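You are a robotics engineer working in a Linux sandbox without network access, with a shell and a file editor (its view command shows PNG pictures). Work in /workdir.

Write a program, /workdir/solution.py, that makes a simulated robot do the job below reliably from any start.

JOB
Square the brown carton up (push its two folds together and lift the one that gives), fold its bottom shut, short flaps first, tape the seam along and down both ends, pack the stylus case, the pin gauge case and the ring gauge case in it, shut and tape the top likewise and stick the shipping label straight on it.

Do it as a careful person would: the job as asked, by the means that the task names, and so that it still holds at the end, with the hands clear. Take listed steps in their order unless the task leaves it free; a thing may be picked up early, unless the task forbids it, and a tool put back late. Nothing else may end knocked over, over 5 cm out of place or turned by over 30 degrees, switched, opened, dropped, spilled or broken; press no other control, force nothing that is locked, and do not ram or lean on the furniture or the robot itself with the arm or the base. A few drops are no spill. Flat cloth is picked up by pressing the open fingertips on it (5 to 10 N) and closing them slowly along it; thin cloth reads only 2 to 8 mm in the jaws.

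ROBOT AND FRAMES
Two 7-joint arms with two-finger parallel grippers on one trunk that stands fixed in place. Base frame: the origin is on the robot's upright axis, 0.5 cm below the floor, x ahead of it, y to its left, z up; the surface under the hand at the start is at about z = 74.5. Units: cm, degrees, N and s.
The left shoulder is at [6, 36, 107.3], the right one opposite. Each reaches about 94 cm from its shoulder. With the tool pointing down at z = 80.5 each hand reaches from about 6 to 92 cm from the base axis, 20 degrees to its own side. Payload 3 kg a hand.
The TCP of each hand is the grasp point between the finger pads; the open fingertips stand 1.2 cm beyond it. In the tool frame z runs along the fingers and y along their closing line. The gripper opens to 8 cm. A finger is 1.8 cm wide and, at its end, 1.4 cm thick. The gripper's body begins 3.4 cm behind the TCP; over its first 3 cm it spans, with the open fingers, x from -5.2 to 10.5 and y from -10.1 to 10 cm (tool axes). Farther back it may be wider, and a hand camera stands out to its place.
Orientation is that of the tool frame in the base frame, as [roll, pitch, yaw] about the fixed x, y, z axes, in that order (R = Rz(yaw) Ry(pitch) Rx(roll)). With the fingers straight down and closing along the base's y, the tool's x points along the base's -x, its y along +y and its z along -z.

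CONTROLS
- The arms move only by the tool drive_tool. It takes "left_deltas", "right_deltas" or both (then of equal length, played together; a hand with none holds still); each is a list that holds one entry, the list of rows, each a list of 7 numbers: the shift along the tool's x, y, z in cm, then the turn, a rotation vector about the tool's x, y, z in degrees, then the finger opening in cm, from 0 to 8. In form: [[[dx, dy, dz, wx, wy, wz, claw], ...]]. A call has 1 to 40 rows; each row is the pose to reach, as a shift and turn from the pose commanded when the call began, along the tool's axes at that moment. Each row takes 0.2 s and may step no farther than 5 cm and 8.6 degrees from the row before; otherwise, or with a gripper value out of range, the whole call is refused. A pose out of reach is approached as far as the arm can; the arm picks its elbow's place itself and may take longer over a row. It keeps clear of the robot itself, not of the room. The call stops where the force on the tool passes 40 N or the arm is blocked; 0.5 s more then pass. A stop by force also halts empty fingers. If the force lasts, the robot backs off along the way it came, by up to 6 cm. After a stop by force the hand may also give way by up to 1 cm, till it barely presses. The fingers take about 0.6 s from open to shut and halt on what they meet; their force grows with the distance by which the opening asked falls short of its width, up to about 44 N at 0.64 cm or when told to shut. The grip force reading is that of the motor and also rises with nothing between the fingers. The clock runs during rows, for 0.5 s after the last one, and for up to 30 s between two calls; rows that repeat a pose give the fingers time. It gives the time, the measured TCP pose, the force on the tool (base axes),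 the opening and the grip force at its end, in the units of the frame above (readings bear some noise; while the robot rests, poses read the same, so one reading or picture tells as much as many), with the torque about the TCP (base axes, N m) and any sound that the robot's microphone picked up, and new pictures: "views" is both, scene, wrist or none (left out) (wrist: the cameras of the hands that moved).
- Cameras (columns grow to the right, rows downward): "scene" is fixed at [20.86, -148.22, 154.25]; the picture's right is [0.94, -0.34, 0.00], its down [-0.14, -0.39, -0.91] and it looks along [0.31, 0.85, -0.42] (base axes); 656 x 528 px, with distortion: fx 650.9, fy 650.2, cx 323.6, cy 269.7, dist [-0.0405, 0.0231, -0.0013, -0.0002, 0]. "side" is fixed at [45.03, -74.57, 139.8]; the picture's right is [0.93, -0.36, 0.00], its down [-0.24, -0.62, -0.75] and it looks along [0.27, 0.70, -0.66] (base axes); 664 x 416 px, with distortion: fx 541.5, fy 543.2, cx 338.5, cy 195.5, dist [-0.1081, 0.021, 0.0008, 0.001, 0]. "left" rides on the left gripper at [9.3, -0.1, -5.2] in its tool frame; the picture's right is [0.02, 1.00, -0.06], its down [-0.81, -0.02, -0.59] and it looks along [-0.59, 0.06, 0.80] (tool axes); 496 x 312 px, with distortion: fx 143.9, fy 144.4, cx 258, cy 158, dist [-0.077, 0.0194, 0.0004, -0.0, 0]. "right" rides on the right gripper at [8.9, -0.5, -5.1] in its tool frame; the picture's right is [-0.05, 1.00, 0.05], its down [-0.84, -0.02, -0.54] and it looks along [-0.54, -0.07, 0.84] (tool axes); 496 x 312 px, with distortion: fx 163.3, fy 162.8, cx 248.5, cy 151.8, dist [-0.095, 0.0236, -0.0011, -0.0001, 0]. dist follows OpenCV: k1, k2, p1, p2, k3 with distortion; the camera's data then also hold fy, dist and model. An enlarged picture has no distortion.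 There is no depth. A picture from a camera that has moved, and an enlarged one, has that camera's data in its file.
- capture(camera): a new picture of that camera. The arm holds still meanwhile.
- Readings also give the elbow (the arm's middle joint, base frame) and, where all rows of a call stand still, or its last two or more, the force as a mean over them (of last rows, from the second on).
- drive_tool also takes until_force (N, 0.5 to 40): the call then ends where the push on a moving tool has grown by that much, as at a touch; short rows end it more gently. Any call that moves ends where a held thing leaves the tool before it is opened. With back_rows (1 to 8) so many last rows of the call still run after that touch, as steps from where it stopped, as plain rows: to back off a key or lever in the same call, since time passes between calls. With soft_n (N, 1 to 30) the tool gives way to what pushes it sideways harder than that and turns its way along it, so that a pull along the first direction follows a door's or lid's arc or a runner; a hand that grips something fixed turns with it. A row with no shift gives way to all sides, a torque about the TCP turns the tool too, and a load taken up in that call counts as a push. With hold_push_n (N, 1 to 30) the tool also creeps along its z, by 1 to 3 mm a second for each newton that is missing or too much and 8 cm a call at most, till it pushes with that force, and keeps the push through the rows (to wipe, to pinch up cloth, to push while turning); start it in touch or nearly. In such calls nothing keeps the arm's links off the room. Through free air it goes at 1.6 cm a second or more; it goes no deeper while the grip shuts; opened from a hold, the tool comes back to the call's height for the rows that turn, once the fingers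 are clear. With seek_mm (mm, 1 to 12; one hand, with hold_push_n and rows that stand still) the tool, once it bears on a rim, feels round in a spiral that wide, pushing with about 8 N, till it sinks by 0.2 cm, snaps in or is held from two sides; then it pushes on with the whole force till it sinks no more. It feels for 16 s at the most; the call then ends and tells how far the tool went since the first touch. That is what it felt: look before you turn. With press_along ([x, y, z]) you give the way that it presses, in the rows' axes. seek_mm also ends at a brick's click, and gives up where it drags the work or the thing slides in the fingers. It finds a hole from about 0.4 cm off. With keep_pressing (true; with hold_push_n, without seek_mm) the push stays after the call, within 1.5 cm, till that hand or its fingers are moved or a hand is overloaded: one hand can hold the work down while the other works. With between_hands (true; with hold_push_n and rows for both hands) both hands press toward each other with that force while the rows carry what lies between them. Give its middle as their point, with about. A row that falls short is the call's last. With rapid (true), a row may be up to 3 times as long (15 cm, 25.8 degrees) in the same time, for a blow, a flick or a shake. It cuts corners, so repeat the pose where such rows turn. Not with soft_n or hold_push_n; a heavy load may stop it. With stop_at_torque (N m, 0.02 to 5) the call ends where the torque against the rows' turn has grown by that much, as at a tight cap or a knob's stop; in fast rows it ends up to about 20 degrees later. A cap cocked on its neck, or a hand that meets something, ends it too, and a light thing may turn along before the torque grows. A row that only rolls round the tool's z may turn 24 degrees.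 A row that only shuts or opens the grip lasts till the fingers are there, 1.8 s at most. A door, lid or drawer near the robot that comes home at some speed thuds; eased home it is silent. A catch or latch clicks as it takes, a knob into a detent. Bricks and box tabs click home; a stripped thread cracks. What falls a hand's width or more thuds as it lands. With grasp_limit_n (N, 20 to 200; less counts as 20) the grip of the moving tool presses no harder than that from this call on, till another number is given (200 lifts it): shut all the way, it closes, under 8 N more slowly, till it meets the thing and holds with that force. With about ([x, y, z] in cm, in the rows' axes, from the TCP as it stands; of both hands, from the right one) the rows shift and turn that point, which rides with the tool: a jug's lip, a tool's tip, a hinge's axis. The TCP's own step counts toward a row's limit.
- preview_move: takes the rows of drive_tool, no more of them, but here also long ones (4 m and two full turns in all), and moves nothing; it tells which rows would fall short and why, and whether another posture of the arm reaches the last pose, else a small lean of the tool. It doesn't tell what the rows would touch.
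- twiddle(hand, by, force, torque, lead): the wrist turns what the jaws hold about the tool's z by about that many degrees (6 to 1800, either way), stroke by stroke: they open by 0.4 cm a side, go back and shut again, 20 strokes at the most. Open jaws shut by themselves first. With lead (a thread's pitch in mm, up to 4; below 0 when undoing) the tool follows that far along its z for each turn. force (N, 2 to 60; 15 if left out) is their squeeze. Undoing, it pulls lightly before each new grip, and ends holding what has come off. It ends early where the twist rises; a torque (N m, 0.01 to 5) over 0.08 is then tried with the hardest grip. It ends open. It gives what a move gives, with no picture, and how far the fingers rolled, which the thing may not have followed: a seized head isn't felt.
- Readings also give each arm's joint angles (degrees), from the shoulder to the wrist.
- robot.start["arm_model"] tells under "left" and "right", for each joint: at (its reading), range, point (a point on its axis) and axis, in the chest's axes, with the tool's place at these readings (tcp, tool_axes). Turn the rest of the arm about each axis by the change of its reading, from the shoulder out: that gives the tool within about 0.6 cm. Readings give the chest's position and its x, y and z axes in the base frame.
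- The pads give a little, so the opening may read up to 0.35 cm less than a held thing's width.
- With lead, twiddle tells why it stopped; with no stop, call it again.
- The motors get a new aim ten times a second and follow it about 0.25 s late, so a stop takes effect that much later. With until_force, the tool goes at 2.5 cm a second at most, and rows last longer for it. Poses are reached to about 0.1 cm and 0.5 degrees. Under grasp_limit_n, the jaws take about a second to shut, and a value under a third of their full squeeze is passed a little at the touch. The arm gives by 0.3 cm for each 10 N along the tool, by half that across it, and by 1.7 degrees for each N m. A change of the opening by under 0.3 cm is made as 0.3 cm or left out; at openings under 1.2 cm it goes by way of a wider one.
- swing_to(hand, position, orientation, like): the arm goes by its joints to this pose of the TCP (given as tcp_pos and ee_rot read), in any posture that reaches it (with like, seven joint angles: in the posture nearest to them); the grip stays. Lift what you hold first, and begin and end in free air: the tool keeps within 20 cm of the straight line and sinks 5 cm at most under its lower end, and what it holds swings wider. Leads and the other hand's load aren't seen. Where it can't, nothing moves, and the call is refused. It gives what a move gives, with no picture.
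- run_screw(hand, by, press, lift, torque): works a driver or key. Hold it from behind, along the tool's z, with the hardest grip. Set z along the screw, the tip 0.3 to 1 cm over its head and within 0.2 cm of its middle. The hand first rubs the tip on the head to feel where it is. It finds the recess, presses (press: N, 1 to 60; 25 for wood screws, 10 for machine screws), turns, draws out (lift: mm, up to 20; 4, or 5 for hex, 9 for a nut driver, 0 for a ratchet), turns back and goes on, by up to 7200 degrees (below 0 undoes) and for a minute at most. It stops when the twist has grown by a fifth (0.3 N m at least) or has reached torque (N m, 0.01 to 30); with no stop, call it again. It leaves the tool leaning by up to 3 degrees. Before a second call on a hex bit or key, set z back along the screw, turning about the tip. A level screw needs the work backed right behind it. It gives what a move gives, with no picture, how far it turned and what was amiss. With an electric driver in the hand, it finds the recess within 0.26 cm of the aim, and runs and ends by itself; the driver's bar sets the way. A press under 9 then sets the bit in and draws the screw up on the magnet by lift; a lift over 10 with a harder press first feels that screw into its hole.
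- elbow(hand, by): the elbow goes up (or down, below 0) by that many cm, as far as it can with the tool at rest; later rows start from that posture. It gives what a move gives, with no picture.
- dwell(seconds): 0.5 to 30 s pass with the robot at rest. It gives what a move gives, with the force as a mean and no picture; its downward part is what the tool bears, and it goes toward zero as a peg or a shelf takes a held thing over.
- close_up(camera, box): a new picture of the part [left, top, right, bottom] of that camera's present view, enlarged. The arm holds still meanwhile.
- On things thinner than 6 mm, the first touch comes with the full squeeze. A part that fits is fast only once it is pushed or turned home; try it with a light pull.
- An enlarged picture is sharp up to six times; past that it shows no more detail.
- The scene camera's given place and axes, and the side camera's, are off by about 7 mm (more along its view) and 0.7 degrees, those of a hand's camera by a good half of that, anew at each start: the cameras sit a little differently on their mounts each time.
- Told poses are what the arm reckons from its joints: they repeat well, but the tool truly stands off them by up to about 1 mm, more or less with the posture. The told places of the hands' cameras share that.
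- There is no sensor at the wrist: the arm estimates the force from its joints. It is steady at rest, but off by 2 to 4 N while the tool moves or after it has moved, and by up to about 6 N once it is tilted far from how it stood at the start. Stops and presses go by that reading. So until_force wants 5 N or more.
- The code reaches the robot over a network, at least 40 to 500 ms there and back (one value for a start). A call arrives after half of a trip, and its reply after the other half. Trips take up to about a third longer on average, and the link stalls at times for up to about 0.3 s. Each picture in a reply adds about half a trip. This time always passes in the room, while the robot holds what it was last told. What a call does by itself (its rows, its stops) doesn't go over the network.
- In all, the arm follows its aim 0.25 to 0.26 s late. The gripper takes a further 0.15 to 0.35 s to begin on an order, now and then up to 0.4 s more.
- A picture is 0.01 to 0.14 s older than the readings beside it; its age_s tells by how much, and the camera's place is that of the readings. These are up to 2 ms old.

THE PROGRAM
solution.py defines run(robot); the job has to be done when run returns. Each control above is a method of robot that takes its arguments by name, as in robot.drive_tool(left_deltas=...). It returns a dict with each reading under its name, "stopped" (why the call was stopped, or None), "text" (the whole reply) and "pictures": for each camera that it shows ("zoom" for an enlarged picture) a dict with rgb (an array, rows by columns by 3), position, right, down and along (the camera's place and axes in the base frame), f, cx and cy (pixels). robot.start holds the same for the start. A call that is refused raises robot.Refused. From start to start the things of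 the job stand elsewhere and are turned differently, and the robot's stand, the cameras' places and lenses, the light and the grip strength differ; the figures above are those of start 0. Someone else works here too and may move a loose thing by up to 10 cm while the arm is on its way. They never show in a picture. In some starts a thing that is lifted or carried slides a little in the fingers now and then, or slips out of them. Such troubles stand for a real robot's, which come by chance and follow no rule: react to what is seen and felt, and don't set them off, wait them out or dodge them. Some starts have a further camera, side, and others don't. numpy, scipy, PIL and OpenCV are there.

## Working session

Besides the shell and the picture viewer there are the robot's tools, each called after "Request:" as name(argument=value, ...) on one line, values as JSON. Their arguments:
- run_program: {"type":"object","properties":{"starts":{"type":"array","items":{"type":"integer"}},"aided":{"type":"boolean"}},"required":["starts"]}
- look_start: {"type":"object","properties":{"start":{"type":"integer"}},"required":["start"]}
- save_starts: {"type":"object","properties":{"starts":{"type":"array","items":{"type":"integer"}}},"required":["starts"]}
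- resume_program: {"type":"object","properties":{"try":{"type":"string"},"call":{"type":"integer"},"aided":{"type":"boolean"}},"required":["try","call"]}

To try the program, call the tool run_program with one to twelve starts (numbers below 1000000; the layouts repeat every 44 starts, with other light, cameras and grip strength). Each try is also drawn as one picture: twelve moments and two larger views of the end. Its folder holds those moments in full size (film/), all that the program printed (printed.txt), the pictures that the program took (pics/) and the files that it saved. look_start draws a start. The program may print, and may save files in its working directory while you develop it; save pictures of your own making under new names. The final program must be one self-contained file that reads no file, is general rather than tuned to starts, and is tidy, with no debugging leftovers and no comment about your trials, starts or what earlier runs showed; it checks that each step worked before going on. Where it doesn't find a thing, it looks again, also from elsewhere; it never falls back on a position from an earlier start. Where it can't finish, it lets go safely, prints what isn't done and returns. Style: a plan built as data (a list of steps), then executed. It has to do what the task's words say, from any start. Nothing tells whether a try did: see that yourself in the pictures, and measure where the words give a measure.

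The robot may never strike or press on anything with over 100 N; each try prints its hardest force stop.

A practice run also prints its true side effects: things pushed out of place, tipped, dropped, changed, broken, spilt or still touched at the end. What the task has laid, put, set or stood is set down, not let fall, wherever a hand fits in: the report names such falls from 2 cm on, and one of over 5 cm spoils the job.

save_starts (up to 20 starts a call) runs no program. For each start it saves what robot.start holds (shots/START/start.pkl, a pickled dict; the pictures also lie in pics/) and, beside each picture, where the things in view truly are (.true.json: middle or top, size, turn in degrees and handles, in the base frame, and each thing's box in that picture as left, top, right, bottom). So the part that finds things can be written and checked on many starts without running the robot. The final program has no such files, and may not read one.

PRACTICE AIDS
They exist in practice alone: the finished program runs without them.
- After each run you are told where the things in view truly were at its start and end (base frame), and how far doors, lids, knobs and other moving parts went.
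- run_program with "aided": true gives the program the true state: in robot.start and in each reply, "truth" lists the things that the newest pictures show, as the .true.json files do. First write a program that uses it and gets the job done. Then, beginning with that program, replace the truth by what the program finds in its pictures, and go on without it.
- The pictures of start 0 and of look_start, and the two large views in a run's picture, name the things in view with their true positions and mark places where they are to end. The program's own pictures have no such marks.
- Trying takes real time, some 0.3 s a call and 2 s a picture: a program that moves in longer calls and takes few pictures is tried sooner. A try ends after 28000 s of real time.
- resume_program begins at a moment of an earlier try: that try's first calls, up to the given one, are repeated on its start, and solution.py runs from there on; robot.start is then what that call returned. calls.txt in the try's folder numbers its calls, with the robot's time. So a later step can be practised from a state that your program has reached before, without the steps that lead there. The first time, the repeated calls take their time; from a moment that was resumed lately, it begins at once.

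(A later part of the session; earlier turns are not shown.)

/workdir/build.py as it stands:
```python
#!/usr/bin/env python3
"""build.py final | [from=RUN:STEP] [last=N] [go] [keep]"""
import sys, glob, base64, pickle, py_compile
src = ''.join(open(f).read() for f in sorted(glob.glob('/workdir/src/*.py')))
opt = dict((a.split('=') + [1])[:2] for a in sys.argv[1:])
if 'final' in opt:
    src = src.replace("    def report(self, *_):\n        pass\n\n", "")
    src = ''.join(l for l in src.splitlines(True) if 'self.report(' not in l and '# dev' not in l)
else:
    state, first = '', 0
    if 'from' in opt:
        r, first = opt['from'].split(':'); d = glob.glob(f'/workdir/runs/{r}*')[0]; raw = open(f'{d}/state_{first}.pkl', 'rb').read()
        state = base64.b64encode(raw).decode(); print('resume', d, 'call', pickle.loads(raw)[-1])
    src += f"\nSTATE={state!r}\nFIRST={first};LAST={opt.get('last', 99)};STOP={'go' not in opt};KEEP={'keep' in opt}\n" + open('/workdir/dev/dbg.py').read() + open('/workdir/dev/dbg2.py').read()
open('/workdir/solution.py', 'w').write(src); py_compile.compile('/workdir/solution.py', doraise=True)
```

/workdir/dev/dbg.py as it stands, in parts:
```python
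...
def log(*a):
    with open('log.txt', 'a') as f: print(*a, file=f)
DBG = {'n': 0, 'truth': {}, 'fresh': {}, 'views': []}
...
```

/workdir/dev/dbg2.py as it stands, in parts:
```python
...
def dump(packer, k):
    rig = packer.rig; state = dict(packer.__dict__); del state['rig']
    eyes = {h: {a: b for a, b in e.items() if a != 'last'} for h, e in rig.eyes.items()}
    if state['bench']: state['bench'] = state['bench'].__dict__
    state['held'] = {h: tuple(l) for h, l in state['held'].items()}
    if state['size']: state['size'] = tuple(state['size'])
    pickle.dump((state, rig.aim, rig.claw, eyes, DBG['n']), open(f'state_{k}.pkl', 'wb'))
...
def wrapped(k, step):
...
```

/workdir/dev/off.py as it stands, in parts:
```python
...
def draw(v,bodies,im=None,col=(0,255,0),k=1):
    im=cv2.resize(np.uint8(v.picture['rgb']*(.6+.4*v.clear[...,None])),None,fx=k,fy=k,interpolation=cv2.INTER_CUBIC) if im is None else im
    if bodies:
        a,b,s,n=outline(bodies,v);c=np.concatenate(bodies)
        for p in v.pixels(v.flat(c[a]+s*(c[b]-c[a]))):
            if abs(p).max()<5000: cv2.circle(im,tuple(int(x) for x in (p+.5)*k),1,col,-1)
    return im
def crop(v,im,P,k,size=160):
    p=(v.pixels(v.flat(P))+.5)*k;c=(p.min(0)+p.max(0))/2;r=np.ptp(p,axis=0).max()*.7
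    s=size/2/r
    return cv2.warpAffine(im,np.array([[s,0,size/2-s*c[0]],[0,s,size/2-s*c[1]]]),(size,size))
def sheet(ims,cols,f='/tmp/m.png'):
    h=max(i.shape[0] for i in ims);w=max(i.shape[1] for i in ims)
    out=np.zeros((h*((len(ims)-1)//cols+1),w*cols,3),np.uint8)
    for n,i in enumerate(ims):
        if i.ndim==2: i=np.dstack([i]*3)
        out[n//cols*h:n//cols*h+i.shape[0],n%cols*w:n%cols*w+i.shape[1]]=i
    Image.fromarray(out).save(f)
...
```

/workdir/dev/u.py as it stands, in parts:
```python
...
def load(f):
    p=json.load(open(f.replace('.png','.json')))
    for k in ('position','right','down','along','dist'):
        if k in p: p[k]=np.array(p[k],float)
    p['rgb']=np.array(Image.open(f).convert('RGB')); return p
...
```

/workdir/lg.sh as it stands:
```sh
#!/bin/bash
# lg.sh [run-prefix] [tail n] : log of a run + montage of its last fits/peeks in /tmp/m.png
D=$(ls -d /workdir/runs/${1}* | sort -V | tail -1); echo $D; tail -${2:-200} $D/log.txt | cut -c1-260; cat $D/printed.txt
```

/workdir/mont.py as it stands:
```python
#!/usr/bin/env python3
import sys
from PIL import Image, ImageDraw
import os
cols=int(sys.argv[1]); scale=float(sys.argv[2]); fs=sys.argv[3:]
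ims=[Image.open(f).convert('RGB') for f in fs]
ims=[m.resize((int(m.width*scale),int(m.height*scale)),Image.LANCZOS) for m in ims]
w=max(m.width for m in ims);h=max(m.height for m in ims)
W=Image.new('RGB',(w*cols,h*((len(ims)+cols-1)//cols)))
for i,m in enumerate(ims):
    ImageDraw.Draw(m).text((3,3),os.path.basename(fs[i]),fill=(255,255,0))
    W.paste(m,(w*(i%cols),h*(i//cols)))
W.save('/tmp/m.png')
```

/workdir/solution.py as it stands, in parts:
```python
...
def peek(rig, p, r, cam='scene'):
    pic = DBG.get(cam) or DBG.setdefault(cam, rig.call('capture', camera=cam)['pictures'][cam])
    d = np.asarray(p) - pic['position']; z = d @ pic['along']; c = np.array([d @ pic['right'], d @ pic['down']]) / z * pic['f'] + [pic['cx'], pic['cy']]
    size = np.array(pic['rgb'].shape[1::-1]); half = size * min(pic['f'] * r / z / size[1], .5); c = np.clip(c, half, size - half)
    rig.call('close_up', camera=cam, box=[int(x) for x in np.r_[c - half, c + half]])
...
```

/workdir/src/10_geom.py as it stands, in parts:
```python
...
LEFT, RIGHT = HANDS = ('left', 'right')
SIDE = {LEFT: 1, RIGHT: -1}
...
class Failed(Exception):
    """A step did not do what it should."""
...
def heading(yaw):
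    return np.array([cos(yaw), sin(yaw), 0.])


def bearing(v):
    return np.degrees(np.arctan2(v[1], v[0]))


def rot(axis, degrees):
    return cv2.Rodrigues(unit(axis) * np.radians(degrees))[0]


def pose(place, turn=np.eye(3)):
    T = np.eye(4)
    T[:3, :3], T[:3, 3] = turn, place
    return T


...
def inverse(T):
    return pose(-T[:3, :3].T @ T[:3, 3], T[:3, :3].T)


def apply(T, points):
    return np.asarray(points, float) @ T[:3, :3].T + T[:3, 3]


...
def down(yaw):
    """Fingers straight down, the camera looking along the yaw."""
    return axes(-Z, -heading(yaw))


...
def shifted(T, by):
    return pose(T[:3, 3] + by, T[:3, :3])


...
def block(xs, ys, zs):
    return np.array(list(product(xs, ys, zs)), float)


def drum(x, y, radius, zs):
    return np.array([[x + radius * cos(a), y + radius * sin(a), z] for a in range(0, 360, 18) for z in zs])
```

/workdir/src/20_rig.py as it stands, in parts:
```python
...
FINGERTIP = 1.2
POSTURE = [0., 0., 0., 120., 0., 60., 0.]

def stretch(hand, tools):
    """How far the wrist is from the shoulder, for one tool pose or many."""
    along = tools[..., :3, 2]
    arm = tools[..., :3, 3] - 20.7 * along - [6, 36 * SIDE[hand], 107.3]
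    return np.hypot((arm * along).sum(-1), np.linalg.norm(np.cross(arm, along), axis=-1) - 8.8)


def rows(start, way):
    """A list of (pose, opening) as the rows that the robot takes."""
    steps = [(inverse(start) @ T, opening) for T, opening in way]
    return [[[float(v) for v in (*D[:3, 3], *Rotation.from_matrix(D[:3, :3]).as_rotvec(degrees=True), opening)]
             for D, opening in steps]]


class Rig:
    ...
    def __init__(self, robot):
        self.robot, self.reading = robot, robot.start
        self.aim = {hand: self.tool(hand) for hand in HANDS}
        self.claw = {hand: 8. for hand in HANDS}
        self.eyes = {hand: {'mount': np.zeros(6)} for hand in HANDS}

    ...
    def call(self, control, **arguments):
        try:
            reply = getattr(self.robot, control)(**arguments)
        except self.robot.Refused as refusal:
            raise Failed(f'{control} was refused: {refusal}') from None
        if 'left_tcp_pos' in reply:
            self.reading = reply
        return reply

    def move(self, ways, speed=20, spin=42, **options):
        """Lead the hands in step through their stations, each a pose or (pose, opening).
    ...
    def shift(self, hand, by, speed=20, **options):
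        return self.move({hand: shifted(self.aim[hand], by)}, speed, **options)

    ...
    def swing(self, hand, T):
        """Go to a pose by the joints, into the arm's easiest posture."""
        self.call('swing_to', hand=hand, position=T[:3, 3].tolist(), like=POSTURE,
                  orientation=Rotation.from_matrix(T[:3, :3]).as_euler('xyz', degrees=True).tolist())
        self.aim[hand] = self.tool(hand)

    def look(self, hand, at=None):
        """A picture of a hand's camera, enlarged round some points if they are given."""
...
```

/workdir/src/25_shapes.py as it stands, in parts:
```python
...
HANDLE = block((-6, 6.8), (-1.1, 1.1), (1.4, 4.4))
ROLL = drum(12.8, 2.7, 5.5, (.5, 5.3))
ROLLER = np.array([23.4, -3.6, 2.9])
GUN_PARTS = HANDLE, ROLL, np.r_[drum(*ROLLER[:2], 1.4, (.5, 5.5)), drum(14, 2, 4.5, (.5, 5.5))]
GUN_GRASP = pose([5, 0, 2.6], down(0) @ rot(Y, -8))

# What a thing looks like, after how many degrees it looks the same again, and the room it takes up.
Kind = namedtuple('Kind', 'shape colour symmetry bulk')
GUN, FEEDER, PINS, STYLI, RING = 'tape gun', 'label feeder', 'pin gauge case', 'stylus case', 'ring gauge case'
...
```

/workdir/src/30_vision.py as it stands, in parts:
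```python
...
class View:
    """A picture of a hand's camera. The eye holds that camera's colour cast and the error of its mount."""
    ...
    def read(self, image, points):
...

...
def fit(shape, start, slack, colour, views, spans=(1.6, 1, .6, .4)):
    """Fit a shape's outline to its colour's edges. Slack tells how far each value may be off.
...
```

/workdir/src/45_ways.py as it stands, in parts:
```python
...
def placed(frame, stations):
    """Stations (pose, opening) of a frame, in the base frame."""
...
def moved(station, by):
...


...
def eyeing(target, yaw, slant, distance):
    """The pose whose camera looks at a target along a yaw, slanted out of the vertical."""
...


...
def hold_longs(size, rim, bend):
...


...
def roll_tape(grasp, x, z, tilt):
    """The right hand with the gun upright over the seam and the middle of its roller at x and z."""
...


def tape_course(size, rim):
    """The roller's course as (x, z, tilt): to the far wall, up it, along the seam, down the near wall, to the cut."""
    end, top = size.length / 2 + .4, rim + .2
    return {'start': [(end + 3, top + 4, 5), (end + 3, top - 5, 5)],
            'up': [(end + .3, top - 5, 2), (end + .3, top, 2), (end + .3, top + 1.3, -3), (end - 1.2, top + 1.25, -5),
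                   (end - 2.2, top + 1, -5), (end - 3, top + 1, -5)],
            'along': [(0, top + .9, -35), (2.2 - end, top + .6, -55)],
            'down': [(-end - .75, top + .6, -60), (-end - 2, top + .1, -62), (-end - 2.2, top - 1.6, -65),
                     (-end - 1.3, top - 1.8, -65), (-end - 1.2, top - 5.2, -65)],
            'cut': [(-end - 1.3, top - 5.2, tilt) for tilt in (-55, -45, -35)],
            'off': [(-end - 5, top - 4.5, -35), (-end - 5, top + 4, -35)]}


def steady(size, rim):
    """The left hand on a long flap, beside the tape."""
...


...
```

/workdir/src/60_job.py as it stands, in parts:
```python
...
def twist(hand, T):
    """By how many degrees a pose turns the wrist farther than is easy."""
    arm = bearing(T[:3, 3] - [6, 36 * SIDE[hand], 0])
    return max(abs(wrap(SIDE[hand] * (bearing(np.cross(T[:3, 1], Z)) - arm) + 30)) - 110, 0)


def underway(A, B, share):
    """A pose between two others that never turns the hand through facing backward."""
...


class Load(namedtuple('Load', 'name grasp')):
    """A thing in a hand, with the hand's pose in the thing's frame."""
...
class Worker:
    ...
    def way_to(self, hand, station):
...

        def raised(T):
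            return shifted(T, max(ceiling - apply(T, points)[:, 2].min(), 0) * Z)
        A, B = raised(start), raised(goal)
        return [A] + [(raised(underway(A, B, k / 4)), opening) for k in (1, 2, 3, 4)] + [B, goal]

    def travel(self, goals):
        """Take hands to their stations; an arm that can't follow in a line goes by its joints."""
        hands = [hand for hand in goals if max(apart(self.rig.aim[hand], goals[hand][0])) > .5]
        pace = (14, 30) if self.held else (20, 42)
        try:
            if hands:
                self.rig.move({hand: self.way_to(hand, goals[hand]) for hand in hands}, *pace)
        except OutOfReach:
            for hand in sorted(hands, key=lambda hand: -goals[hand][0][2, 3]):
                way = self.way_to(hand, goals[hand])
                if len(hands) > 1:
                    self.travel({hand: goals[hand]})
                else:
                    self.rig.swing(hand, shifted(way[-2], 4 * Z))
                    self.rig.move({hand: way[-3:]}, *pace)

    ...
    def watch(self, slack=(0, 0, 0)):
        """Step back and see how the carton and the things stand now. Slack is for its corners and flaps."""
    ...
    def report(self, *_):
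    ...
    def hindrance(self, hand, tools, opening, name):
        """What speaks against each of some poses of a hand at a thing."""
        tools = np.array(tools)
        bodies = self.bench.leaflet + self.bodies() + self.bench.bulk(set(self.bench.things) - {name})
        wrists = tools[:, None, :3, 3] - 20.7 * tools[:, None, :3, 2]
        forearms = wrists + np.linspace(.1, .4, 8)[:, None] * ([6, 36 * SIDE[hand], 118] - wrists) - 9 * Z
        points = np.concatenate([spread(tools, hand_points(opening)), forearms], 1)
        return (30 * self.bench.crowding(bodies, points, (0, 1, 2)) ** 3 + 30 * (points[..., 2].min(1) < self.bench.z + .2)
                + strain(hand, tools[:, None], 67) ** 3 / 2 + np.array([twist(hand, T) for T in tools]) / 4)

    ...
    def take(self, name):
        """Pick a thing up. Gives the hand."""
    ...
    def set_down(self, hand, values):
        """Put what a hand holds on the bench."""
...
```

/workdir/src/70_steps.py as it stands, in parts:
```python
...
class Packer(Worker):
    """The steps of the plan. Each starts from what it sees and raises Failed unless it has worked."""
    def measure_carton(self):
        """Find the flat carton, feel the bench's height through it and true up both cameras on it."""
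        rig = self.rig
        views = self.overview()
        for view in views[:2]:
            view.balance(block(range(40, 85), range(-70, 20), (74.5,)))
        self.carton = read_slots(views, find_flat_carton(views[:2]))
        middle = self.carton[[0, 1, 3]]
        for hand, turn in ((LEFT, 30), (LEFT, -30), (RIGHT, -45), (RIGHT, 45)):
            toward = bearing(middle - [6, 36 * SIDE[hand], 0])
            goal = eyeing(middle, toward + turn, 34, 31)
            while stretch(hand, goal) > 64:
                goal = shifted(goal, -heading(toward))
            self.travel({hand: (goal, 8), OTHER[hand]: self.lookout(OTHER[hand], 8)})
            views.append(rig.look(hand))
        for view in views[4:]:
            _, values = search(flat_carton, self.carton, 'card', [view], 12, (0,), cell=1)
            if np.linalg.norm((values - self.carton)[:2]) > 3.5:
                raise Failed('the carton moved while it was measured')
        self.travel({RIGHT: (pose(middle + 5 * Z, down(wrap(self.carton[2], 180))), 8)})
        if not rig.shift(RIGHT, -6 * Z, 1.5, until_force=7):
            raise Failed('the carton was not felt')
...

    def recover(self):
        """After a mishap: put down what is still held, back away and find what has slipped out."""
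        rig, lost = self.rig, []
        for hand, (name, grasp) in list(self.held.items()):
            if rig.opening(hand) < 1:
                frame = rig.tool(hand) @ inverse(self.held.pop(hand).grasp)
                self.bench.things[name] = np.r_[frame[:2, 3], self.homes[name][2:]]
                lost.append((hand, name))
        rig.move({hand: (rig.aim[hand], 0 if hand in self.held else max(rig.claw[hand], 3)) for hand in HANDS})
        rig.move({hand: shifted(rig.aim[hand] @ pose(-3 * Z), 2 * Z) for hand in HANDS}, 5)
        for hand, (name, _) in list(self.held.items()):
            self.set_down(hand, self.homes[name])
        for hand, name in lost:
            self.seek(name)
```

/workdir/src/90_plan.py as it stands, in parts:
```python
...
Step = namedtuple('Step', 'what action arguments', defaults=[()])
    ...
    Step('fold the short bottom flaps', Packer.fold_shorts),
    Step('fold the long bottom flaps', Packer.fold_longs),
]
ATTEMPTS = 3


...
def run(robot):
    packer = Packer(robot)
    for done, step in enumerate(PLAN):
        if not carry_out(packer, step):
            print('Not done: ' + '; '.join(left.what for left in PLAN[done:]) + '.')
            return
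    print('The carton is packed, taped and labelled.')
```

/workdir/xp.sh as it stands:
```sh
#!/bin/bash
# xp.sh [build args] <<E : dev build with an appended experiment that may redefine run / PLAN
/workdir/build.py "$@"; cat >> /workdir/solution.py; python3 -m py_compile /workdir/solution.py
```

```bash
cd /workdir && ./lg.sh 068 30 | sed 's/ [a-z][btw]=[0-9-]*//g' | cut -c1-300; ./mont.py 3 .8 $(ls runs/068*/pics/*.png | tail -6)
```

```text
/workdir/runs/068_start2
== 60 x (call 108)
#115 t=265.8 l:[ 38 5.9 114.8] e=0.05 F=[ 0 0 -1] g=3.0 r:[ 68.1 -55 92.4] e=0.05 F=[-0 2 -4] g=2.2 
#116 t=267.6 l:[ 37.4 6.4 119.7] e=0.05 F=[ 0 -1 -0] g=3.0 r:[ 67.7 -55.2 97.4] e=0.13 F=[-1 1 -4] g=2.2 
#117 t=271.8 r:[ 78.3 -54.9 80.5] e=0.18 F=[-1 2 -3] g=2.2 l:[ 38 6.6 114.9] e=0.03 F=[0 0 0] g=0.0 
#118 t=273.9 r:[ 78.4 -55 77.4] e=0.19 F=[ 0 3 -2] g=2.2 
#119 t=275.7 r:[ 78.3 -55 77.3] e=0.13 F=[-0 0 -0] g=5.2 
#120 t=276.8 r:[ 77.7 -55.6 83.3] e=0.08 F=[-1 3 0] g=5.2 
#121 t=280.6 r:[ 77.8 -55.4 92.4] e=0.02 F=[-1 2 -0] g=8.0 
   tape gun 0.84 74.37 -58.03 36.02 74.86 0.99 | true [80.7, -51.2, 77.7] 36.0 
   tape gun 0.76 74.41 -58.13 36.62 74.86 1.00 | true [80.7, -51.2, 77.7] 36.0 
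#124 t=283.4 r:[ 78 -55.4 81.4] e=0.12 F=[1 3 2] g=6.0 
#125 t=285.7 r:[ 78.5 -55.1 77.4] e=0.12 F=[-1 2 -0] g=6.0 
#126 t=287.9 r:[ 78.5 -55 77.4] e=0.13 F=[0 1 1] g=2.2 
#127 t=289.5 r:[ 78.2 -55.3 83.5] e=0.03 F=[-0 2 -4] g=2.2 
#128 t=291.6 r:[ 68.2 -55.3 91.4] e=0.06 F=[-0 2 -4] g=2.2 
#129 t=295.8 r:[ 69.6 -37.2 115.4] e=23.58 F=[ 1 2 -4] g=2.2 right hand out of reach, approached as far as the arm can: row 16 (row 16: the arm is stretched; short by 0.9 cm and 2.0 degrees)
!! Failed('swing_to was refused: it found no way there; nothing moved') ['x:1621', 'travel:1033', 'swing:220', 'call:1531']
```

View /tmp/m.png

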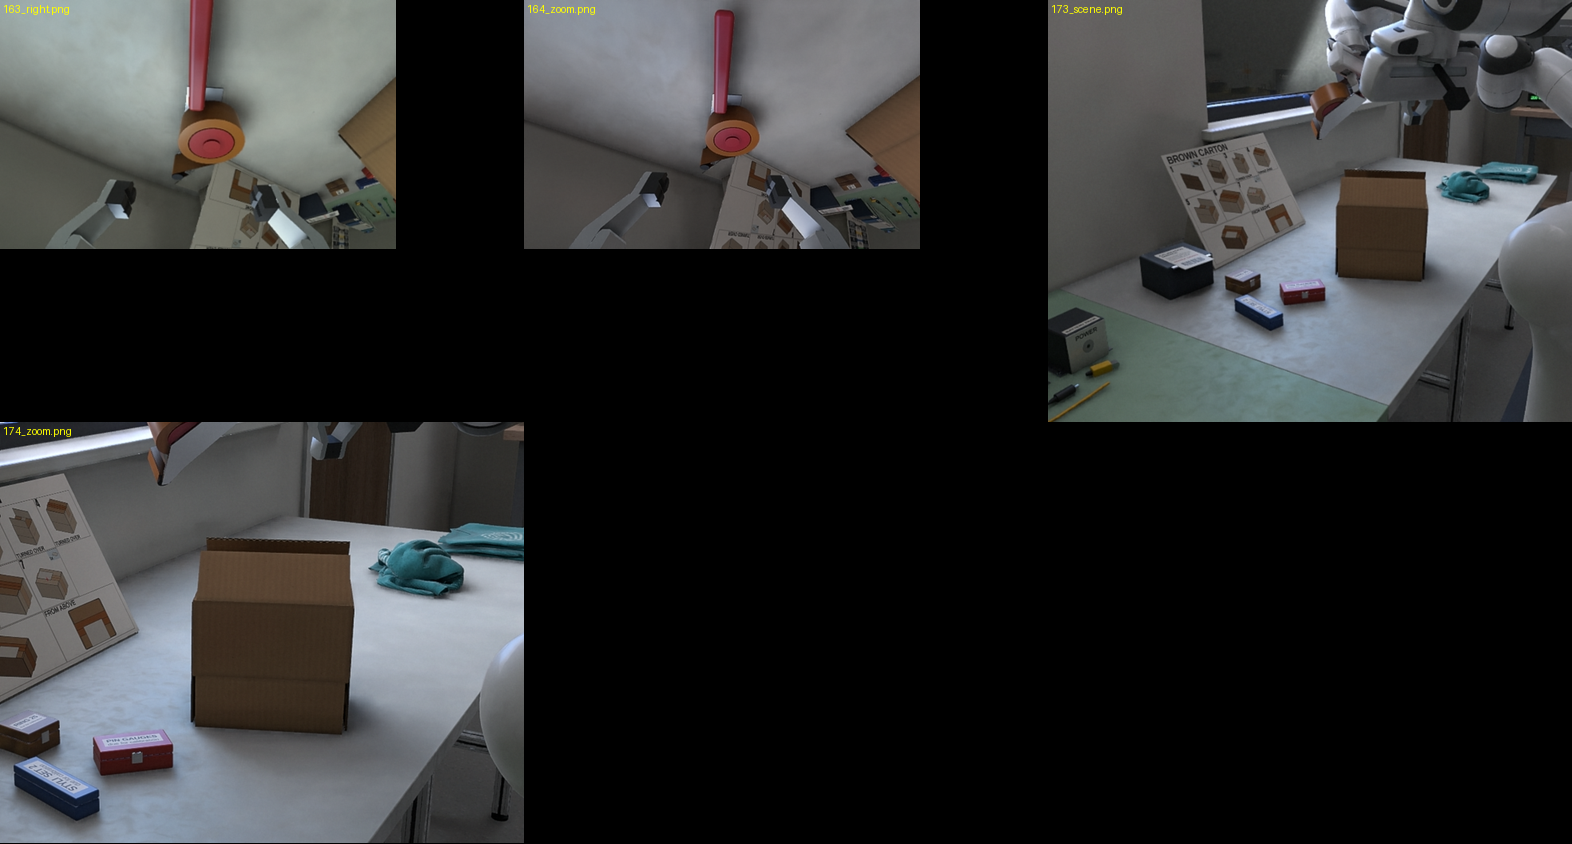

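```bash
cd /workdir && python3 - <<'E'
s=open('src/20_rig.py').read()
s=s.replace('''POSTURE = [''','''SHOULDER = {hand: np.array([6, 36 * SIDE[hand], 107.3]) for hand in HANDS}
POSTURE = [''')
s=s.replace("[6, 36 * SIDE[hand], 107.3]\n    return","SHOULDER[hand]\n    return")
s=s.replace('''def rows(''','''def within(hand, T, longest):
    """A pose, drawn toward the shoulder until the arm is stretched no farther than that."""
    options = np.array([shifted(T, -by * heading(bearing(T[:3, 3] - SHOULDER[hand]))) for by in range(30)])
    return options[np.maximum(stretch(hand, options), longest).argmin()]


def rows(''')
open('src/20_rig.py','w').write(s)
s=open('src/60_job.py').read()
s=s.replace("[6, 36 * SIDE[hand], 0]","SHOULDER[hand]").replace("[6, 36 * SIDE[hand], 118]","SHOULDER[hand] + 11 * Z")
s=s.replace('''        def raised(T):
            return shifted(T, max(ceiling - apply(T, points)[:, 2].min(), 0) * Z)
        A, B = raised(start), raised(goal)
        return [A] + [(raised(underway(A, B, k / 4)), opening) for k in (1, 2, 3, 4)] + [B, goal]''','''        def raised(T, longest):
            return within(hand, shifted(T, max(ceiling - apply(T, points)[:, 2].min(), 0) * Z), longest)
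        A, B = raised(start, 69), raised(goal, 69)
        return [A] + [(raised(underway(A, B, k / 4), 66), opening) for k in (1, 2, 3)] + [B, goal]''')
s=s.replace("self.rig.swing(hand, shifted(way[-2], 4 * Z))\n                    self.rig.move({hand: way[-3:]}, *pace)","self.rig.swing(hand, within(hand, shifted(way[-2], 4 * Z), 66))\n                    self.rig.move({hand: [(way[-2], goals[hand][1]), way[-1]]}, *pace)")
open('src/60_job.py','w').write(s)
s=open('src/70_steps.py').read()
s=s.replace('''            toward = bearing(middle - [6, 36 * SIDE[hand], 0])
            goal = eyeing(middle, toward + turn, 34, 31)
            while stretch(hand, goal) > 64:
                goal = shifted(goal, -heading(toward))
''','''            goal = within(hand, eyeing(middle, bearing(middle - SHOULDER[hand]) + turn, 34, 31), 64)
''')
open('src/70_steps.py','w').write(s)
E
./xp.sh from=065:6 keep <<'E'
def x(self):
    rig, size, rim = self.rig, self.size, self.rim
    self.take(GUN)
    rig.shift(RIGHT, 8 * Z - 8 * X, 10)
    frame = self.frame(15)
    st = placed(frame, moved(roll_tape(GUN_GRASP, 0, rim + 10, 0), -12 * Y))
    target = apply(st[0] @ inverse(GUN_GRASP), [9, 0, 3])
    self.travel({RIGHT: st}); rig.look(LEFT); dump(self, 7)
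    log(DBG['fresh'].get('tape gun') or DBG['fresh'].get('red tape gun'), rig.reading['right_joint angles'])
    pts = apply(st[0] @ inverse(GUN_GRASP), np.concatenate(GUN_PARTS)); rig.look(LEFT, pts)
    for yaw, slant, d in ((-25, 60, 30), (-55, 60, 30)):
        self.travel({LEFT: (eyeing(target, yaw, slant, d), 8)}); rig.look(LEFT); rig.look(LEFT, pts); log(rig.reading['left_joint angles'])
PLAN = [wrapped(60, Step('x', x))]; STOP = False
E
```

```text
resume /workdir/runs/065_start2 call 108
```

Request:
resume_program(try="065_start2", call=108, aided=true)

```text
start 2: the program ran to its end; ended at 283 s after 17 calls; force stops 0; side effects: parcel gun is still touched; picture: runs/069_start2/film.png
truly, at the start (base frame, cm): brown carton middle [64.6, -13.0, 75.0], turned -87.0 degrees; stylus case middle [64.8, 15.0, 76.2], turned -15.0 degrees; brown carton inside top [60.2, -13.2, 82.4], turned -87.0 degrees; pin gauge case middle [62.2, 3.1, 76.4], turned -134.0 degrees; ring gauge case middle [76.2, 5.6, 76.5], turned -95.0 degrees; shipping label middle [86.7, 12.5, 82.4], turned -100.0 degrees; brown carton back bottom flap middle [56.6, -27.9, 75.9], turned to 0.0 degrees (shut 90.0, open 0.0); brown carton right bottom flap middle [57.2, -30.5, 75.3], turned to -0.0 degrees (shut 90.0, open 0.0); brown carton back wall middle [65.3, -27.4, 75.9], turned to 178.0 degrees (shut 90.0, open 0.0); brown carton right wall middle [65.5, -30.1, 75.3], turned to 2.0 degrees (shut 90.0, open 0.0); brown carton front bottom flap middle [55.9, -13.5, 75.0], turned to 0.0 degrees (shut 90.0, open 0.0); brown carton left bottom flap middle [56.1, -10.8, 75.7], turned to 0.0 degrees (shut 90.0, open 0.0); brown carton back top flap middle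 [74.0, -27.0, 75.9], turned to 0.0 degrees (shut 90.0, open 0.0); brown carton right top flap middle [73.8, -29.6, 75.3], turned to -0.0 degrees (shut 90.0, open 0.0); brown carton left wall middle [64.5, -10.4, 75.7], turned to 2.0 degrees (shut 90.0, open 0.0); brown carton front top flap middle [73.3, -12.6, 75.0], turned to 0.0 degrees (shut 90.0, open 0.0)
truly, at the end (base frame, cm): brown carton middle [52.5, -14.3, 87.2], turned -157.0 degrees; stylus case middle [64.8, 15.0, 76.2], turned -15.0 degrees; brown carton inside top [55.4, -21.1, 91.6], turned -157.0 degrees; pin gauge case middle [62.2, 3.1, 76.4], turned -134.0 degrees; ring gauge case middle [76.2, 5.6, 76.5], turned -95.0 degrees; shipping label middle [86.7, 12.5, 82.4], turned -100.0 degrees; red tape gun middle [65.0, -30.2, 116.4], turned -86.0 degrees; brown carton back bottom flap middle [57.2, -26.0, 95.2], turned to 37.5 degrees (shut 90.0, open 0.0); brown carton front bottom flap middle [53.5, -16.7, 94.9], turned to 44.6 degrees (shut 90.0, open 0.0); brown carton left bottom flap middle [61.1, -18.6, 92.0], turned to 87.2 degrees (shut 90.0, open 0.0); brown carton right bottom flap middle [49.5, -23.8, 92.1], turned to 86.7 degrees (shut 90.0, open 0.0); brown carton back wall middle [58.1, -28.0, 87.2], turned to 91.0 degrees (shut 90.0, open 0.0); brown carton left wall middle [64.5, -17.2, 87.2], turned to 89.0 degrees (shut 90.0, open 0.0); brown carton right wall middle [46.1, -25.2, 87.2], turned to 89.0 degrees (shut 90.0, open 0.0); brown carton back top flap middle [58.1, -28.0, 78.5], turned to 0.0 degrees (shut 90.0, open 0.0); brown carton left top flap middle [64.5, -17.2, 78.9], turned to 0.0 degrees (shut 90.0, open 0.0)
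truly, parts that move: brown carton back bottom flap turns from 90 (shut) to 0 (open) degrees: 0 at the start, 0 to 37.5 on the way, 37.5 at the end; brown carton right bottom flap turns from 90 (shut) to 0 (open) degrees: -0 at the start, -0 to 86.7 on the way, 86.7 at the end; brown carton back wall turns from 90 (shut) to 0 (open) degrees: 178 at the start, 91 to 178 on the way, 91 at the end; brown carton right wall turns from 90 (shut) to 0 (open) degrees: 2 at the start, 2 to 89 on the way, 89 at the end; brown carton front bottom flap turns from 90 (shut) to 0 (open) degrees: 0 at the start, 0 to 44.6 on the way, 44.6 at the end; brown carton left bottom flap turns from 90 (shut) to 0 (open) degrees: 0 at the start, 0 to 87.2 on the way, 87.2 at the end; brown carton back top flap turns from 90 (shut) to 0 (open) degrees: 0 at the start, 0 to 0 on the way, 0 at the end; brown carton right top flap turns from 90 (shut) to 0 (open) degrees: -0 at the start, -0 to -0 on the way, -0 at the end
The carton is packed, taped and labelled.
```

```bash
cd /workdir && ./lg.sh 069 9 | sed 's/ [a-z][btw]=[0-9-]*//g' | cut -c1-300; ./mont.py 3 .8 $(ls runs/069*/pics/*.png | tail -6)
```

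```text
/workdir/runs/069_start2
#115 t=263.6 r:[ 77.8 -55.1 83.4] e=0.14 F=[-1 1 -5] g=2.2 
#116 t=265.6 r:[ 69.8 -55.1 91.4] e=0.13 F=[ 0 2 -5] g=2.2 
#117 t=272.4 r:[ 63.3 -30.6 120.6] e=0.04 F=[ 4 2 -4] g=2.2 
{'name': 'red tape gun', 'centre': [64.9, -30.2, 116.3], 'size': [30.7, 12.5, 5.8], 'yaw': 104.0, 'tilt': 90, 'foot_top_z': [101.0, 131.7], 'handles': [[63.4, -30.9, 125.7]]} [124.9, -37.2, -124.2, 85.1, 45.6, 106.8, 71.0]
#120 t=278.3 l:[ 49.3 -24.3 131.1] e=0.25 F=[-1 1 -0] g=8.0 
[39.8, 30.6, 31.6, 50.7, -32.0, 81.7, 38.9]
#123 t=282.6 l:[ 54.5 -18 131.1] e=0.24 F=[-1 1 0] g=8.0 
[20.6, 22.1, 36.9, 66.2, -12.9, 69.6, -0.4]
== end (call 125)
The carton is packed, taped and labelled.
```

View /tmp/m.png

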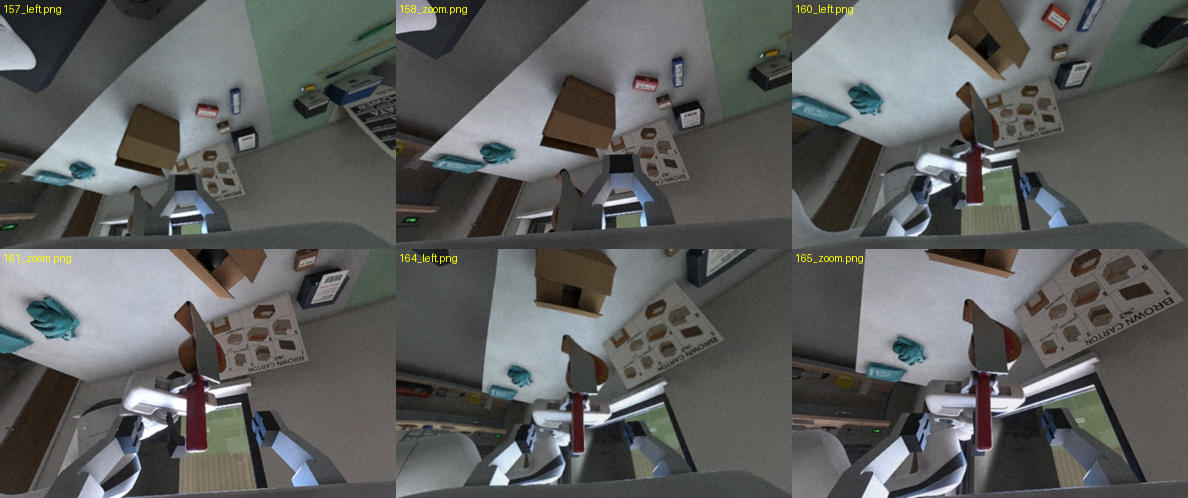

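```bash
cd /workdir && cat > dev/g1.py <<'E'
exec(open('/workdir/dev/off.py').read())
D=pickle.load(open('runs/069_start2/data.pkl','rb')) 
st,aim,claw,eyes,n=pickle.load(open('runs/069_start2/state_7.pkl','rb'))
V=[View(p,T,o,eyes[h]) for n,h,p,T,o,t in D['views'][-4:]]
tool=aim[RIGHT]
def grasp(v): return pose([v[0],0,v[1]],down(0)@rot(Y,-v[2]))
shape=lambda v:[apply(tool@inverse(grasp(v)),HANDLE)]
full=lambda v:[apply(tool@inverse(grasp(v)),p) for p in GUN_PARTS]
for vs in ([V[0]],[V[1]],[V[3]],[V[1],V[3]]):
    for s in ((5,2.6,8),(3.5,3.2,17)):
        print(len(vs),s,*fit(shape,s,(2,1,10),'red',vs,(2.4,1.6,1,.6,.4,.4)))
v=fit(shape,(5,2.6,8),(2,1,10),'red',[V[1],V[3]],(2.4,1.6,1,.6,.4,.4))[1]
sheet([crop(w,draw(w,full(np.array([5.1,2.6,8])),k=3),np.concatenate(full(v)),3,520) for w in (V[1],V[3])],2)
E
python3 dev/g1.py
```

```text
1 (5, 2.6, 8) 0.6804123711340206 [4.96 2.38 7.76]
1 (3.5, 3.2, 17) 0.6530612244897959 [ 4.98  2.96 11.57]
1 (5, 2.6, 8) 0.711340206185567 [5.08 2.62 9.24]
1 (3.5, 3.2, 17) 0.6804123711340206 [ 5.03  3.16 12.78]
1 (5, 2.6, 8) 0.574468085106383 [ 5.05  2.42 11.23]
1 (3.5, 3.2, 17) 0.5591397849462365 [ 4.94  2.96 15.98]
2 (5, 2.6, 8) 0.5602094240837696 [5.06 2.46 8.51]
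2 (3.5, 3.2, 17) 0.5968586387434555 [ 5.03  3.   12.17]
```

View /tmp/m.png

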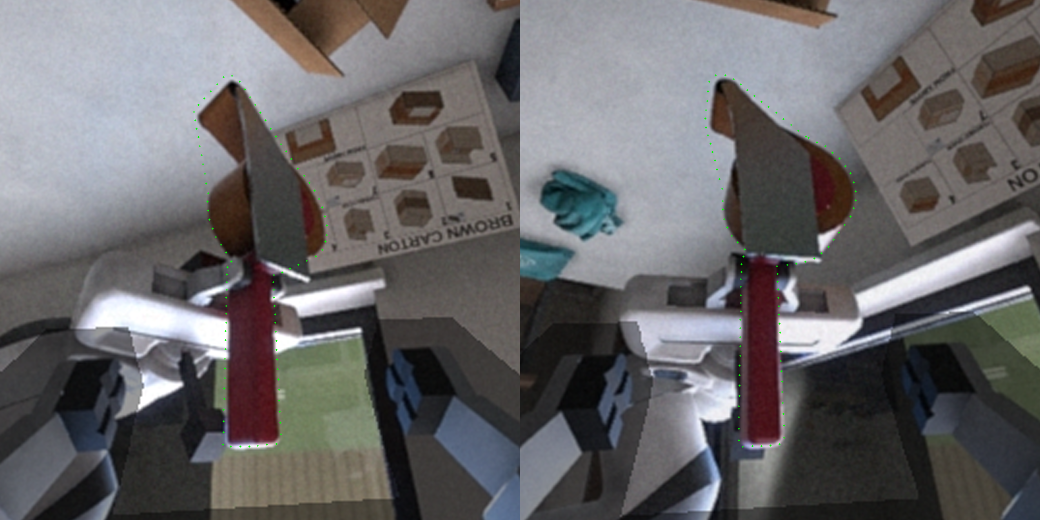

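```bash
cd /workdir && python3 - <<'E'
s=open('dev/g1.py').read()
s=s[:s.index('for vs in')]+'''
plate=np.r_[drum(*ROLLER[:2],.9,(0,.3)),block((7.2,14.2),(-2,4.4),(0,.3))]
web=np.r_[drum(*ROLLER[:2],1.3,(.5,5.3)),block((20.6,),(-3.6,),(.5,5.3)),block((17,),(5,),(.5,5.3))]
parts=[HANDLE,ROLL,plate,web]
full=lambda v:[apply(tool@inverse(grasp(v)),p) for p in parts]
for col in ('black','brown'):
  for vs in ([V[0]],[V[1]],[V[3]]):
    for s in ((5,2.6,8),(4,2.2,11),(3.5,3.2,17)):
        sup,v=fit(full,s,(2,.6,8),col,vs,(2,1.4,1,.6,.4,.4))
        print(col,s,round(sup,2),v,apply(grasp([5.1,2.6,8])@inverse(grasp(v)),ROLLER)-ROLLER)
sheet([crop(w,draw(w,full(np.array([5.1,2.6,8])),k=5),np.concatenate(full([5.1,2.6,8])[1:]),5,450) for w in (V[1],V[3])],2)
'''
open('dev/g1.py','w').write(s)
E
python3 dev/g1.py
```

```text
black (5, 2.6, 8) 0.74 [4.95 2.42 7.94] [0.15 0.   0.2 ]
black (4, 2.2, 11) 0.71 [4.94 2.39 8.  ] [0.16 0.   0.21]
black (3.5, 3.2, 17) 0.74 [4.95 2.63 7.21] [0.14 0.   0.23]
black (5, 2.6, 8) 0.72 [5.04 2.57 7.35] [0.06 0.   0.24]
black (4, 2.2, 11) 0.64 [5.02 2.4  7.96] [0.08 0.   0.21]
black (3.5, 3.2, 17) 0.62 [5.04 2.74 6.78] [0.05 0.   0.25]
black (5, 2.6, 8) 0.68 [4.93 2.32 7.32] [0.16 0.   0.5 ]
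black (4, 2.2, 11) 0.66 [4.98 2.13 8.53] [0.13 0.   0.3 ]
black (3.5, 3.2, 17) 0.43 [ 4.98  3.   15.2 ] [-0.03  0.   -2.71]
brown (5, 2.6, 8) 0.73 [4.95 2.42 7.93] [0.15 0.   0.21]
brown (4, 2.2, 11) 0.71 [4.94 2.38 7.98] [0.16 0.   0.22]
brown (3.5, 3.2, 17) 0.73 [4.95 2.61 7.27] [0.15 0.   0.23]
brown (5, 2.6, 8) 0.7 [5.04 2.67 6.9 ] [0.05 0.   0.28]
brown (4, 2.2, 11) 0.65 [5.02 2.41 7.94] [0.08 0.   0.21]
brown (3.5, 3.2, 17) 0.64 [5.04 2.72 6.83] [0.05 0.   0.25]
brown (5, 2.6, 8) 0.66 [4.94 2.31 7.37] [0.16 0.   0.49]
brown (4, 2.2, 11) 0.65 [4.95 2.12 8.51] [0.15 0.   0.31]
brown (3.5, 3.2, 17) 0.43 [ 4.97  2.98 15.23] [-0.03  0.   -2.7 ]
```

View /tmp/m.png

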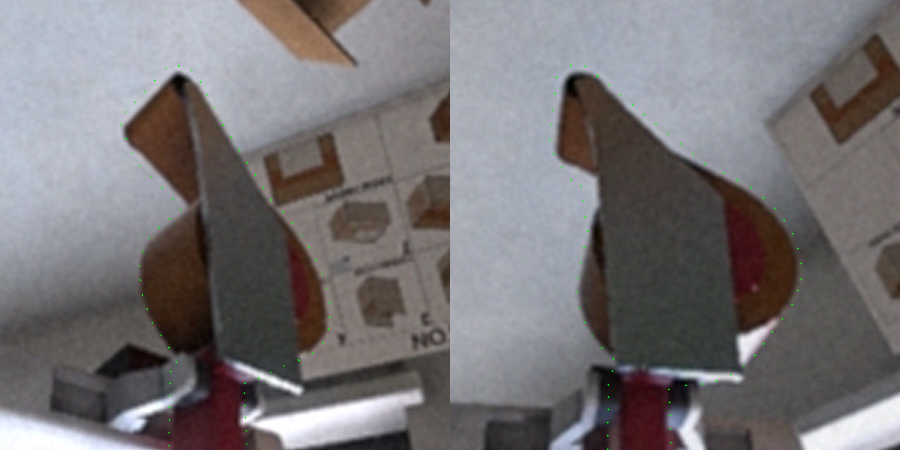

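```bash
cd /workdir && grep -h -i -o ".\{0,30\}\(rip\b\|snap\).\{0,50\}" runs/039*/log.txt | grep -v grip | sort | uniq -c | head -5; grep -h -A12 '"red tape gun"' -r shots/*/pics/*.true.json 2>/dev/null | grep -o '"size": \[[^]]*\]' | sort | uniq -c | sort -rn | head -3
python3 - <<'E'
s=open('src/25_shapes.py').read()
a=s.index("GUN_PARTS = "); b=s.index("# What a thing looks like")
s=s[:a]+'''PLATE = np.r_[drum(*ROLLER[:2], .9, (0, .3)), block((7.2, 14.2), (-2, 4.4), (0, .3))]
GUN_PARTS = HANDLE, ROLL, PLATE, np.r_[drum(*ROLLER[:2], 1.3, (.5, 5.3)), block((15,), (-2.5, 0), (.5, 5.3))]


def gun_grasp(along=5, depth=2.6, droop=8):
    """The right hand's pose on the gun's handle."""
    return pose([along, 0, depth], down(0) @ rot(Y, -droop))


'''+s[b:]
open('src/25_shapes.py','w').write(s)
for f in ('src/60_job.py','src/70_steps.py'):
    s=open(f).read().replace('GUN_GRASP','gun_grasp()'); open(f,'w').write(s)
s=open('src/20_rig.py').read()
s=s.replace("        self.robot, self.reading = robot, robot.start\n","        self.robot, self.reading, self.heard = robot, robot.start, ''\n")
s=s.replace("            self.reading = reply\n","            self.reading = reply\n            self.heard += ' '.join(line for line in reply['text'].splitlines() if 'sound' in line)\n")
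open('src/20_rig.py','w').write(s)
s=open('src/70_steps.py').read()
a=s.index("    def recover")
s=s[:a]+'''    def raise_gun(self):
        """Hold the tape gun upright beside the carton and see how it sits in the fingers."""
        rig = self.rig
        self.take(GUN)
        rig.shift(RIGHT, 8 * (Z - X), 10)
        self.travel({RIGHT: placed(self.frame(15), show_gun(self.size, gun_grasp()))})
        tool = rig.tool(RIGHT)

        def shape(values):
            return [apply(tool @ inverse(gun_grasp(*values)), part) for part in GUN_PARTS]
        points = np.concatenate(shape(()))
        self.travel({LEFT: (within(LEFT, eyeing(points.mean(0), self.carton[2] - 45, 60, 31), 66), 8)})
        rig.look(LEFT)
        views = [rig.look(LEFT, points)]
        support, values = max((fit(shape, (along, 2.6, droop), (2, .6, 8), 'black', views, (2, 1.4, 1, .6, .4))
                               for along, droop in product((5, 3), (2, 8, 13, 18))), key=lambda match: match[0])
        self.report('grasp', support, values, shape, views)
        if support < .4:
            raise Failed('the tape gun is not seen in the fingers')
        self.held[RIGHT] = Load(GUN, gun_grasp(*values))
        return gun_grasp(*values)

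    def tape_seam(self):
        """Hold the long flaps shut and run the tape up the far end, along the seam and down the near end."""
        rig, size, rim = self.rig, self.size, self.rim
        grasp = self.raise_gun()
        frame = self.frame(15)
        course = {part: placed(frame, [roll_tape(grasp, *station) for station in stations])
                  for part, stations in tape_course(size, rim).items()}
        shutting = placed(frame, [hold_longs(size, rim, bend) for bend in range(35, 91, 5)])
        self.travel({LEFT: moved(shutting[0], Z)})
        rig.move({LEFT: shutting + [moved(shutting[-1], -.6 * Z)]}, 4)
        rig.move({RIGHT: course['start']}, 10)
        rig.heard = ''
        rig.move({RIGHT: course['up']}, 2.5)
        if 'rip' not in rig.heard:
            raise Failed('the tape has not caught')
        holding = placed(frame, steady(size, rim))
        rig.move({LEFT: placed(frame, [moved(hold_longs(size, rim, 90), by) for by in ([-1, .5, .7], [-4, 16, 2])])
                  + placed(frame, [moved(steady(size, rim), by) for by in ([0, 8, 6], .8 * Z)])}, 10)
        rig.move({LEFT: moved(holding, -.1 * Z)}, 1.5)
        rig.move({RIGHT: course['along']}, 4, 25)
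        rig.move({RIGHT: course['down']}, 2.5)
        rig.move({RIGHT: course['cut']}, 4, 10)
        if 'snap' not in rig.heard:
            raise Failed('the tape has not been cut')
        rig.move({RIGHT: course['off']}, 6)
        self.travel({RIGHT: placed(frame, show_gun(size, grasp))})
        rig.move({LEFT: placed(frame, moved(steady(size, rim), [0, 2, 5]))}, 6)

    def return_gun(self):
        """Lay the tape gun where it lay."""
        if RIGHT not in self.held:
            self.take(GUN)
        self.set_down(RIGHT, self.homes[GUN])
        self.carton[4:] = 90, 90, 88
        self.watch((0, 0, 15))

'''+s[a:]
open('src/70_steps.py','w').write(s)
s=open('src/45_ways.py').read()
s=s.replace('''def tape_course(''','''def show_gun(size, grasp):
    """The gun upright beside the carton, clear of its flaps."""
    return moved(roll_tape(grasp, 0, size.tube + 3, 0), -12 * Y)


def tape_course(''')
open('src/45_ways.py','w').write(s)
s=open('src/90_plan.py').read()
s=s.replace("Packer.fold_longs),\n","Packer.fold_longs),\n    Step('tape the bottom', Packer.tape_seam),\n    Step('put the tape gun back', Packer.return_gun),\n")
s=s.replace("    print('The carton is packed, taped and labelled.')\n","")
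open('src/90_plan.py','w').write(s)
E
./build.py from=065:6
```

```text
      1  2.9  3.3 -4.2] g=2.21 heard: rip
      1 -1.   3.  -3.7] g=2.21 heard: snap
      1 F=[3.8 2.8 0.8] g=2.21 heard: rip, rip, rip, rip, rip
      1 F=[5.  4.2 7.9] g=2.21 heard: rip, rip, rip, rip
     40 "size": [7.6, 11.4, 0.0]
     40 "size": [30.7, 12.5, 5.8]
     28 "size": [12.0, 11.8, 7.5]
resume /workdir/runs/065_start2 call 108
```

```bash
cd /workdir && sed -i "s/if 'sound' in line)/if line.startswith('heard'))/" src/20_rig.py && ./build.py from=065:6 && cat >> solution.py <<'E'
def x(self): peek(self.rig, self.carton[[0,1,3]] + 12*Z, 14)
PLAN.append(wrapped(8, Step('x', x)))
E
```

```text
resume /workdir/runs/065_start2 call 108
```

Request:
resume_program(try="065_start2", call=108, aided=true)

```text
start 2: the program ran to its end; ended at 352 s after 33 calls; force stops 0; side effects: none; picture: runs/070_start2/film.png
truly, at the start (base frame, cm): brown carton middle [64.6, -13.0, 75.0], turned -87.0 degrees; stylus case middle [64.8, 15.0, 76.2], turned -15.0 degrees; brown carton inside top [60.2, -13.2, 82.4], turned -87.0 degrees; pin gauge case middle [62.2, 3.1, 76.4], turned -134.0 degrees; ring gauge case middle [76.2, 5.6, 76.5], turned -95.0 degrees; shipping label middle [86.7, 12.5, 82.4], turned -100.0 degrees; brown carton back bottom flap middle [56.6, -27.9, 75.9], turned to 0.0 degrees (shut 90.0, open 0.0); brown carton right bottom flap middle [57.2, -30.5, 75.3], turned to -0.0 degrees (shut 90.0, open 0.0); brown carton back wall middle [65.3, -27.4, 75.9], turned to 178.0 degrees (shut 90.0, open 0.0); brown carton right wall middle [65.5, -30.1, 75.3], turned to 2.0 degrees (shut 90.0, open 0.0); brown carton front bottom flap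 middle [55.9, -13.5, 75.0], turned to 0.0 degrees (shut 90.0, open 0.0); brown carton left bottom flap middle [56.1, -10.8, 75.7], turned to 0.0 degrees (shut 90.0, open 0.0); brown carton back top flap middle [74.0, -27.0, 75.9], turned to 0.0 degrees (shut 90.0, open 0.0); brown carton right top flap middle [73.8, -29.6, 75.3], turned to -0.0 degrees (shut 90.0, open 0.0); brown carton left wall middle [64.5, -10.4, 75.7], turned to 2.0 degrees (shut 90.0, open 0.0); brown carton front top flap middle [73.3, -12.6, 75.0], turned to 0.0 degrees (shut 90.0, open 0.0)
truly, at the end (base frame, cm): brown carton middle [52.5, -14.5, 87.2], turned -156.0 degrees; stylus case middle [64.8, 15.0, 76.2], turned -15.0 degrees; brown carton inside top [55.5, -21.3, 91.6], turned -156.0 degrees; pin gauge case middle [62.2, 3.1, 76.4], turned -134.0 degrees; ring gauge case middle [76.2, 5.6, 76.5], turned -95.0 degrees; shipping label middle [86.7, 12.5, 82.4], turned -100.0 degrees; brown carton right bottom flap middle [49.6, -23.9, 91.8], turned to 90.0 degrees (shut 90.0, open 0.0); brown carton front bottom flap middle [54.0, -17.9, 92.2], turned to 90.3 degrees (shut 90.0, open 0.0); brown carton right wall middle [46.3, -25.4, 87.2], turned to 89.4 degrees (shut 90.0, open 0.0); brown carton back bottom flap middle [56.9, -24.8, 92.2], turned to 90.3 degrees (shut 90.0, open 0.0); brown carton back wall middle [58.3, -28.1, 87.2], turned to 90.6 degrees (shut 90.0, open 0.0); brown carton left bottom flap middle [61.2, -18.8, 91.8], turned to 90.0 degrees (shut 90.0, open 0.0); brown carton right top flap middle [46.2, -25.3, 78.9], turned to -0.0 degrees (shut 90.0, open 0.0); brown carton front top flap middle [52.5, -14.5, 78.5], turned to 0.3 degrees (shut 90.0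, open 0.0)
truly, parts that move: brown carton back bottom flap turns from 90 (shut) to 0 (open) degrees: 0 at the start, 0 to 90.3 on the way, 90.3 at the end; brown carton right bottom flap turns from 90 (shut) to 0 (open) degrees: -0 at the start, -0 to 90 on the way, 90 at the end; brown carton back wall turns from 90 (shut) to 0 (open) degrees: 178 at the start, 90.6 to 178 on the way, 90.6 at the end; brown carton right wall turns from 90 (shut) to 0 (open) degrees: 2 at the start, 2 to 89.4 on the way, 89.4 at the end; brown carton front bottom flap turns from 90 (shut) to 0 (open) degrees: 0 at the start, 0 to 90.3 on the way, 90.3 at the end; brown carton left bottom flap turns from 90 (shut) to 0 (open) degrees: 0 at the start, 0 to 90 on the way, 90 at the end; brown carton back top flap turns from 90 (shut) to 0 (open) degrees: 0 at the start, 0 to 1.2 on the way, 1.2 at the end; brown carton right top flap turns from 90 (shut) to 0 (open) degrees: -0 at the start, -0 to -0 on the way, -0 at the end
```

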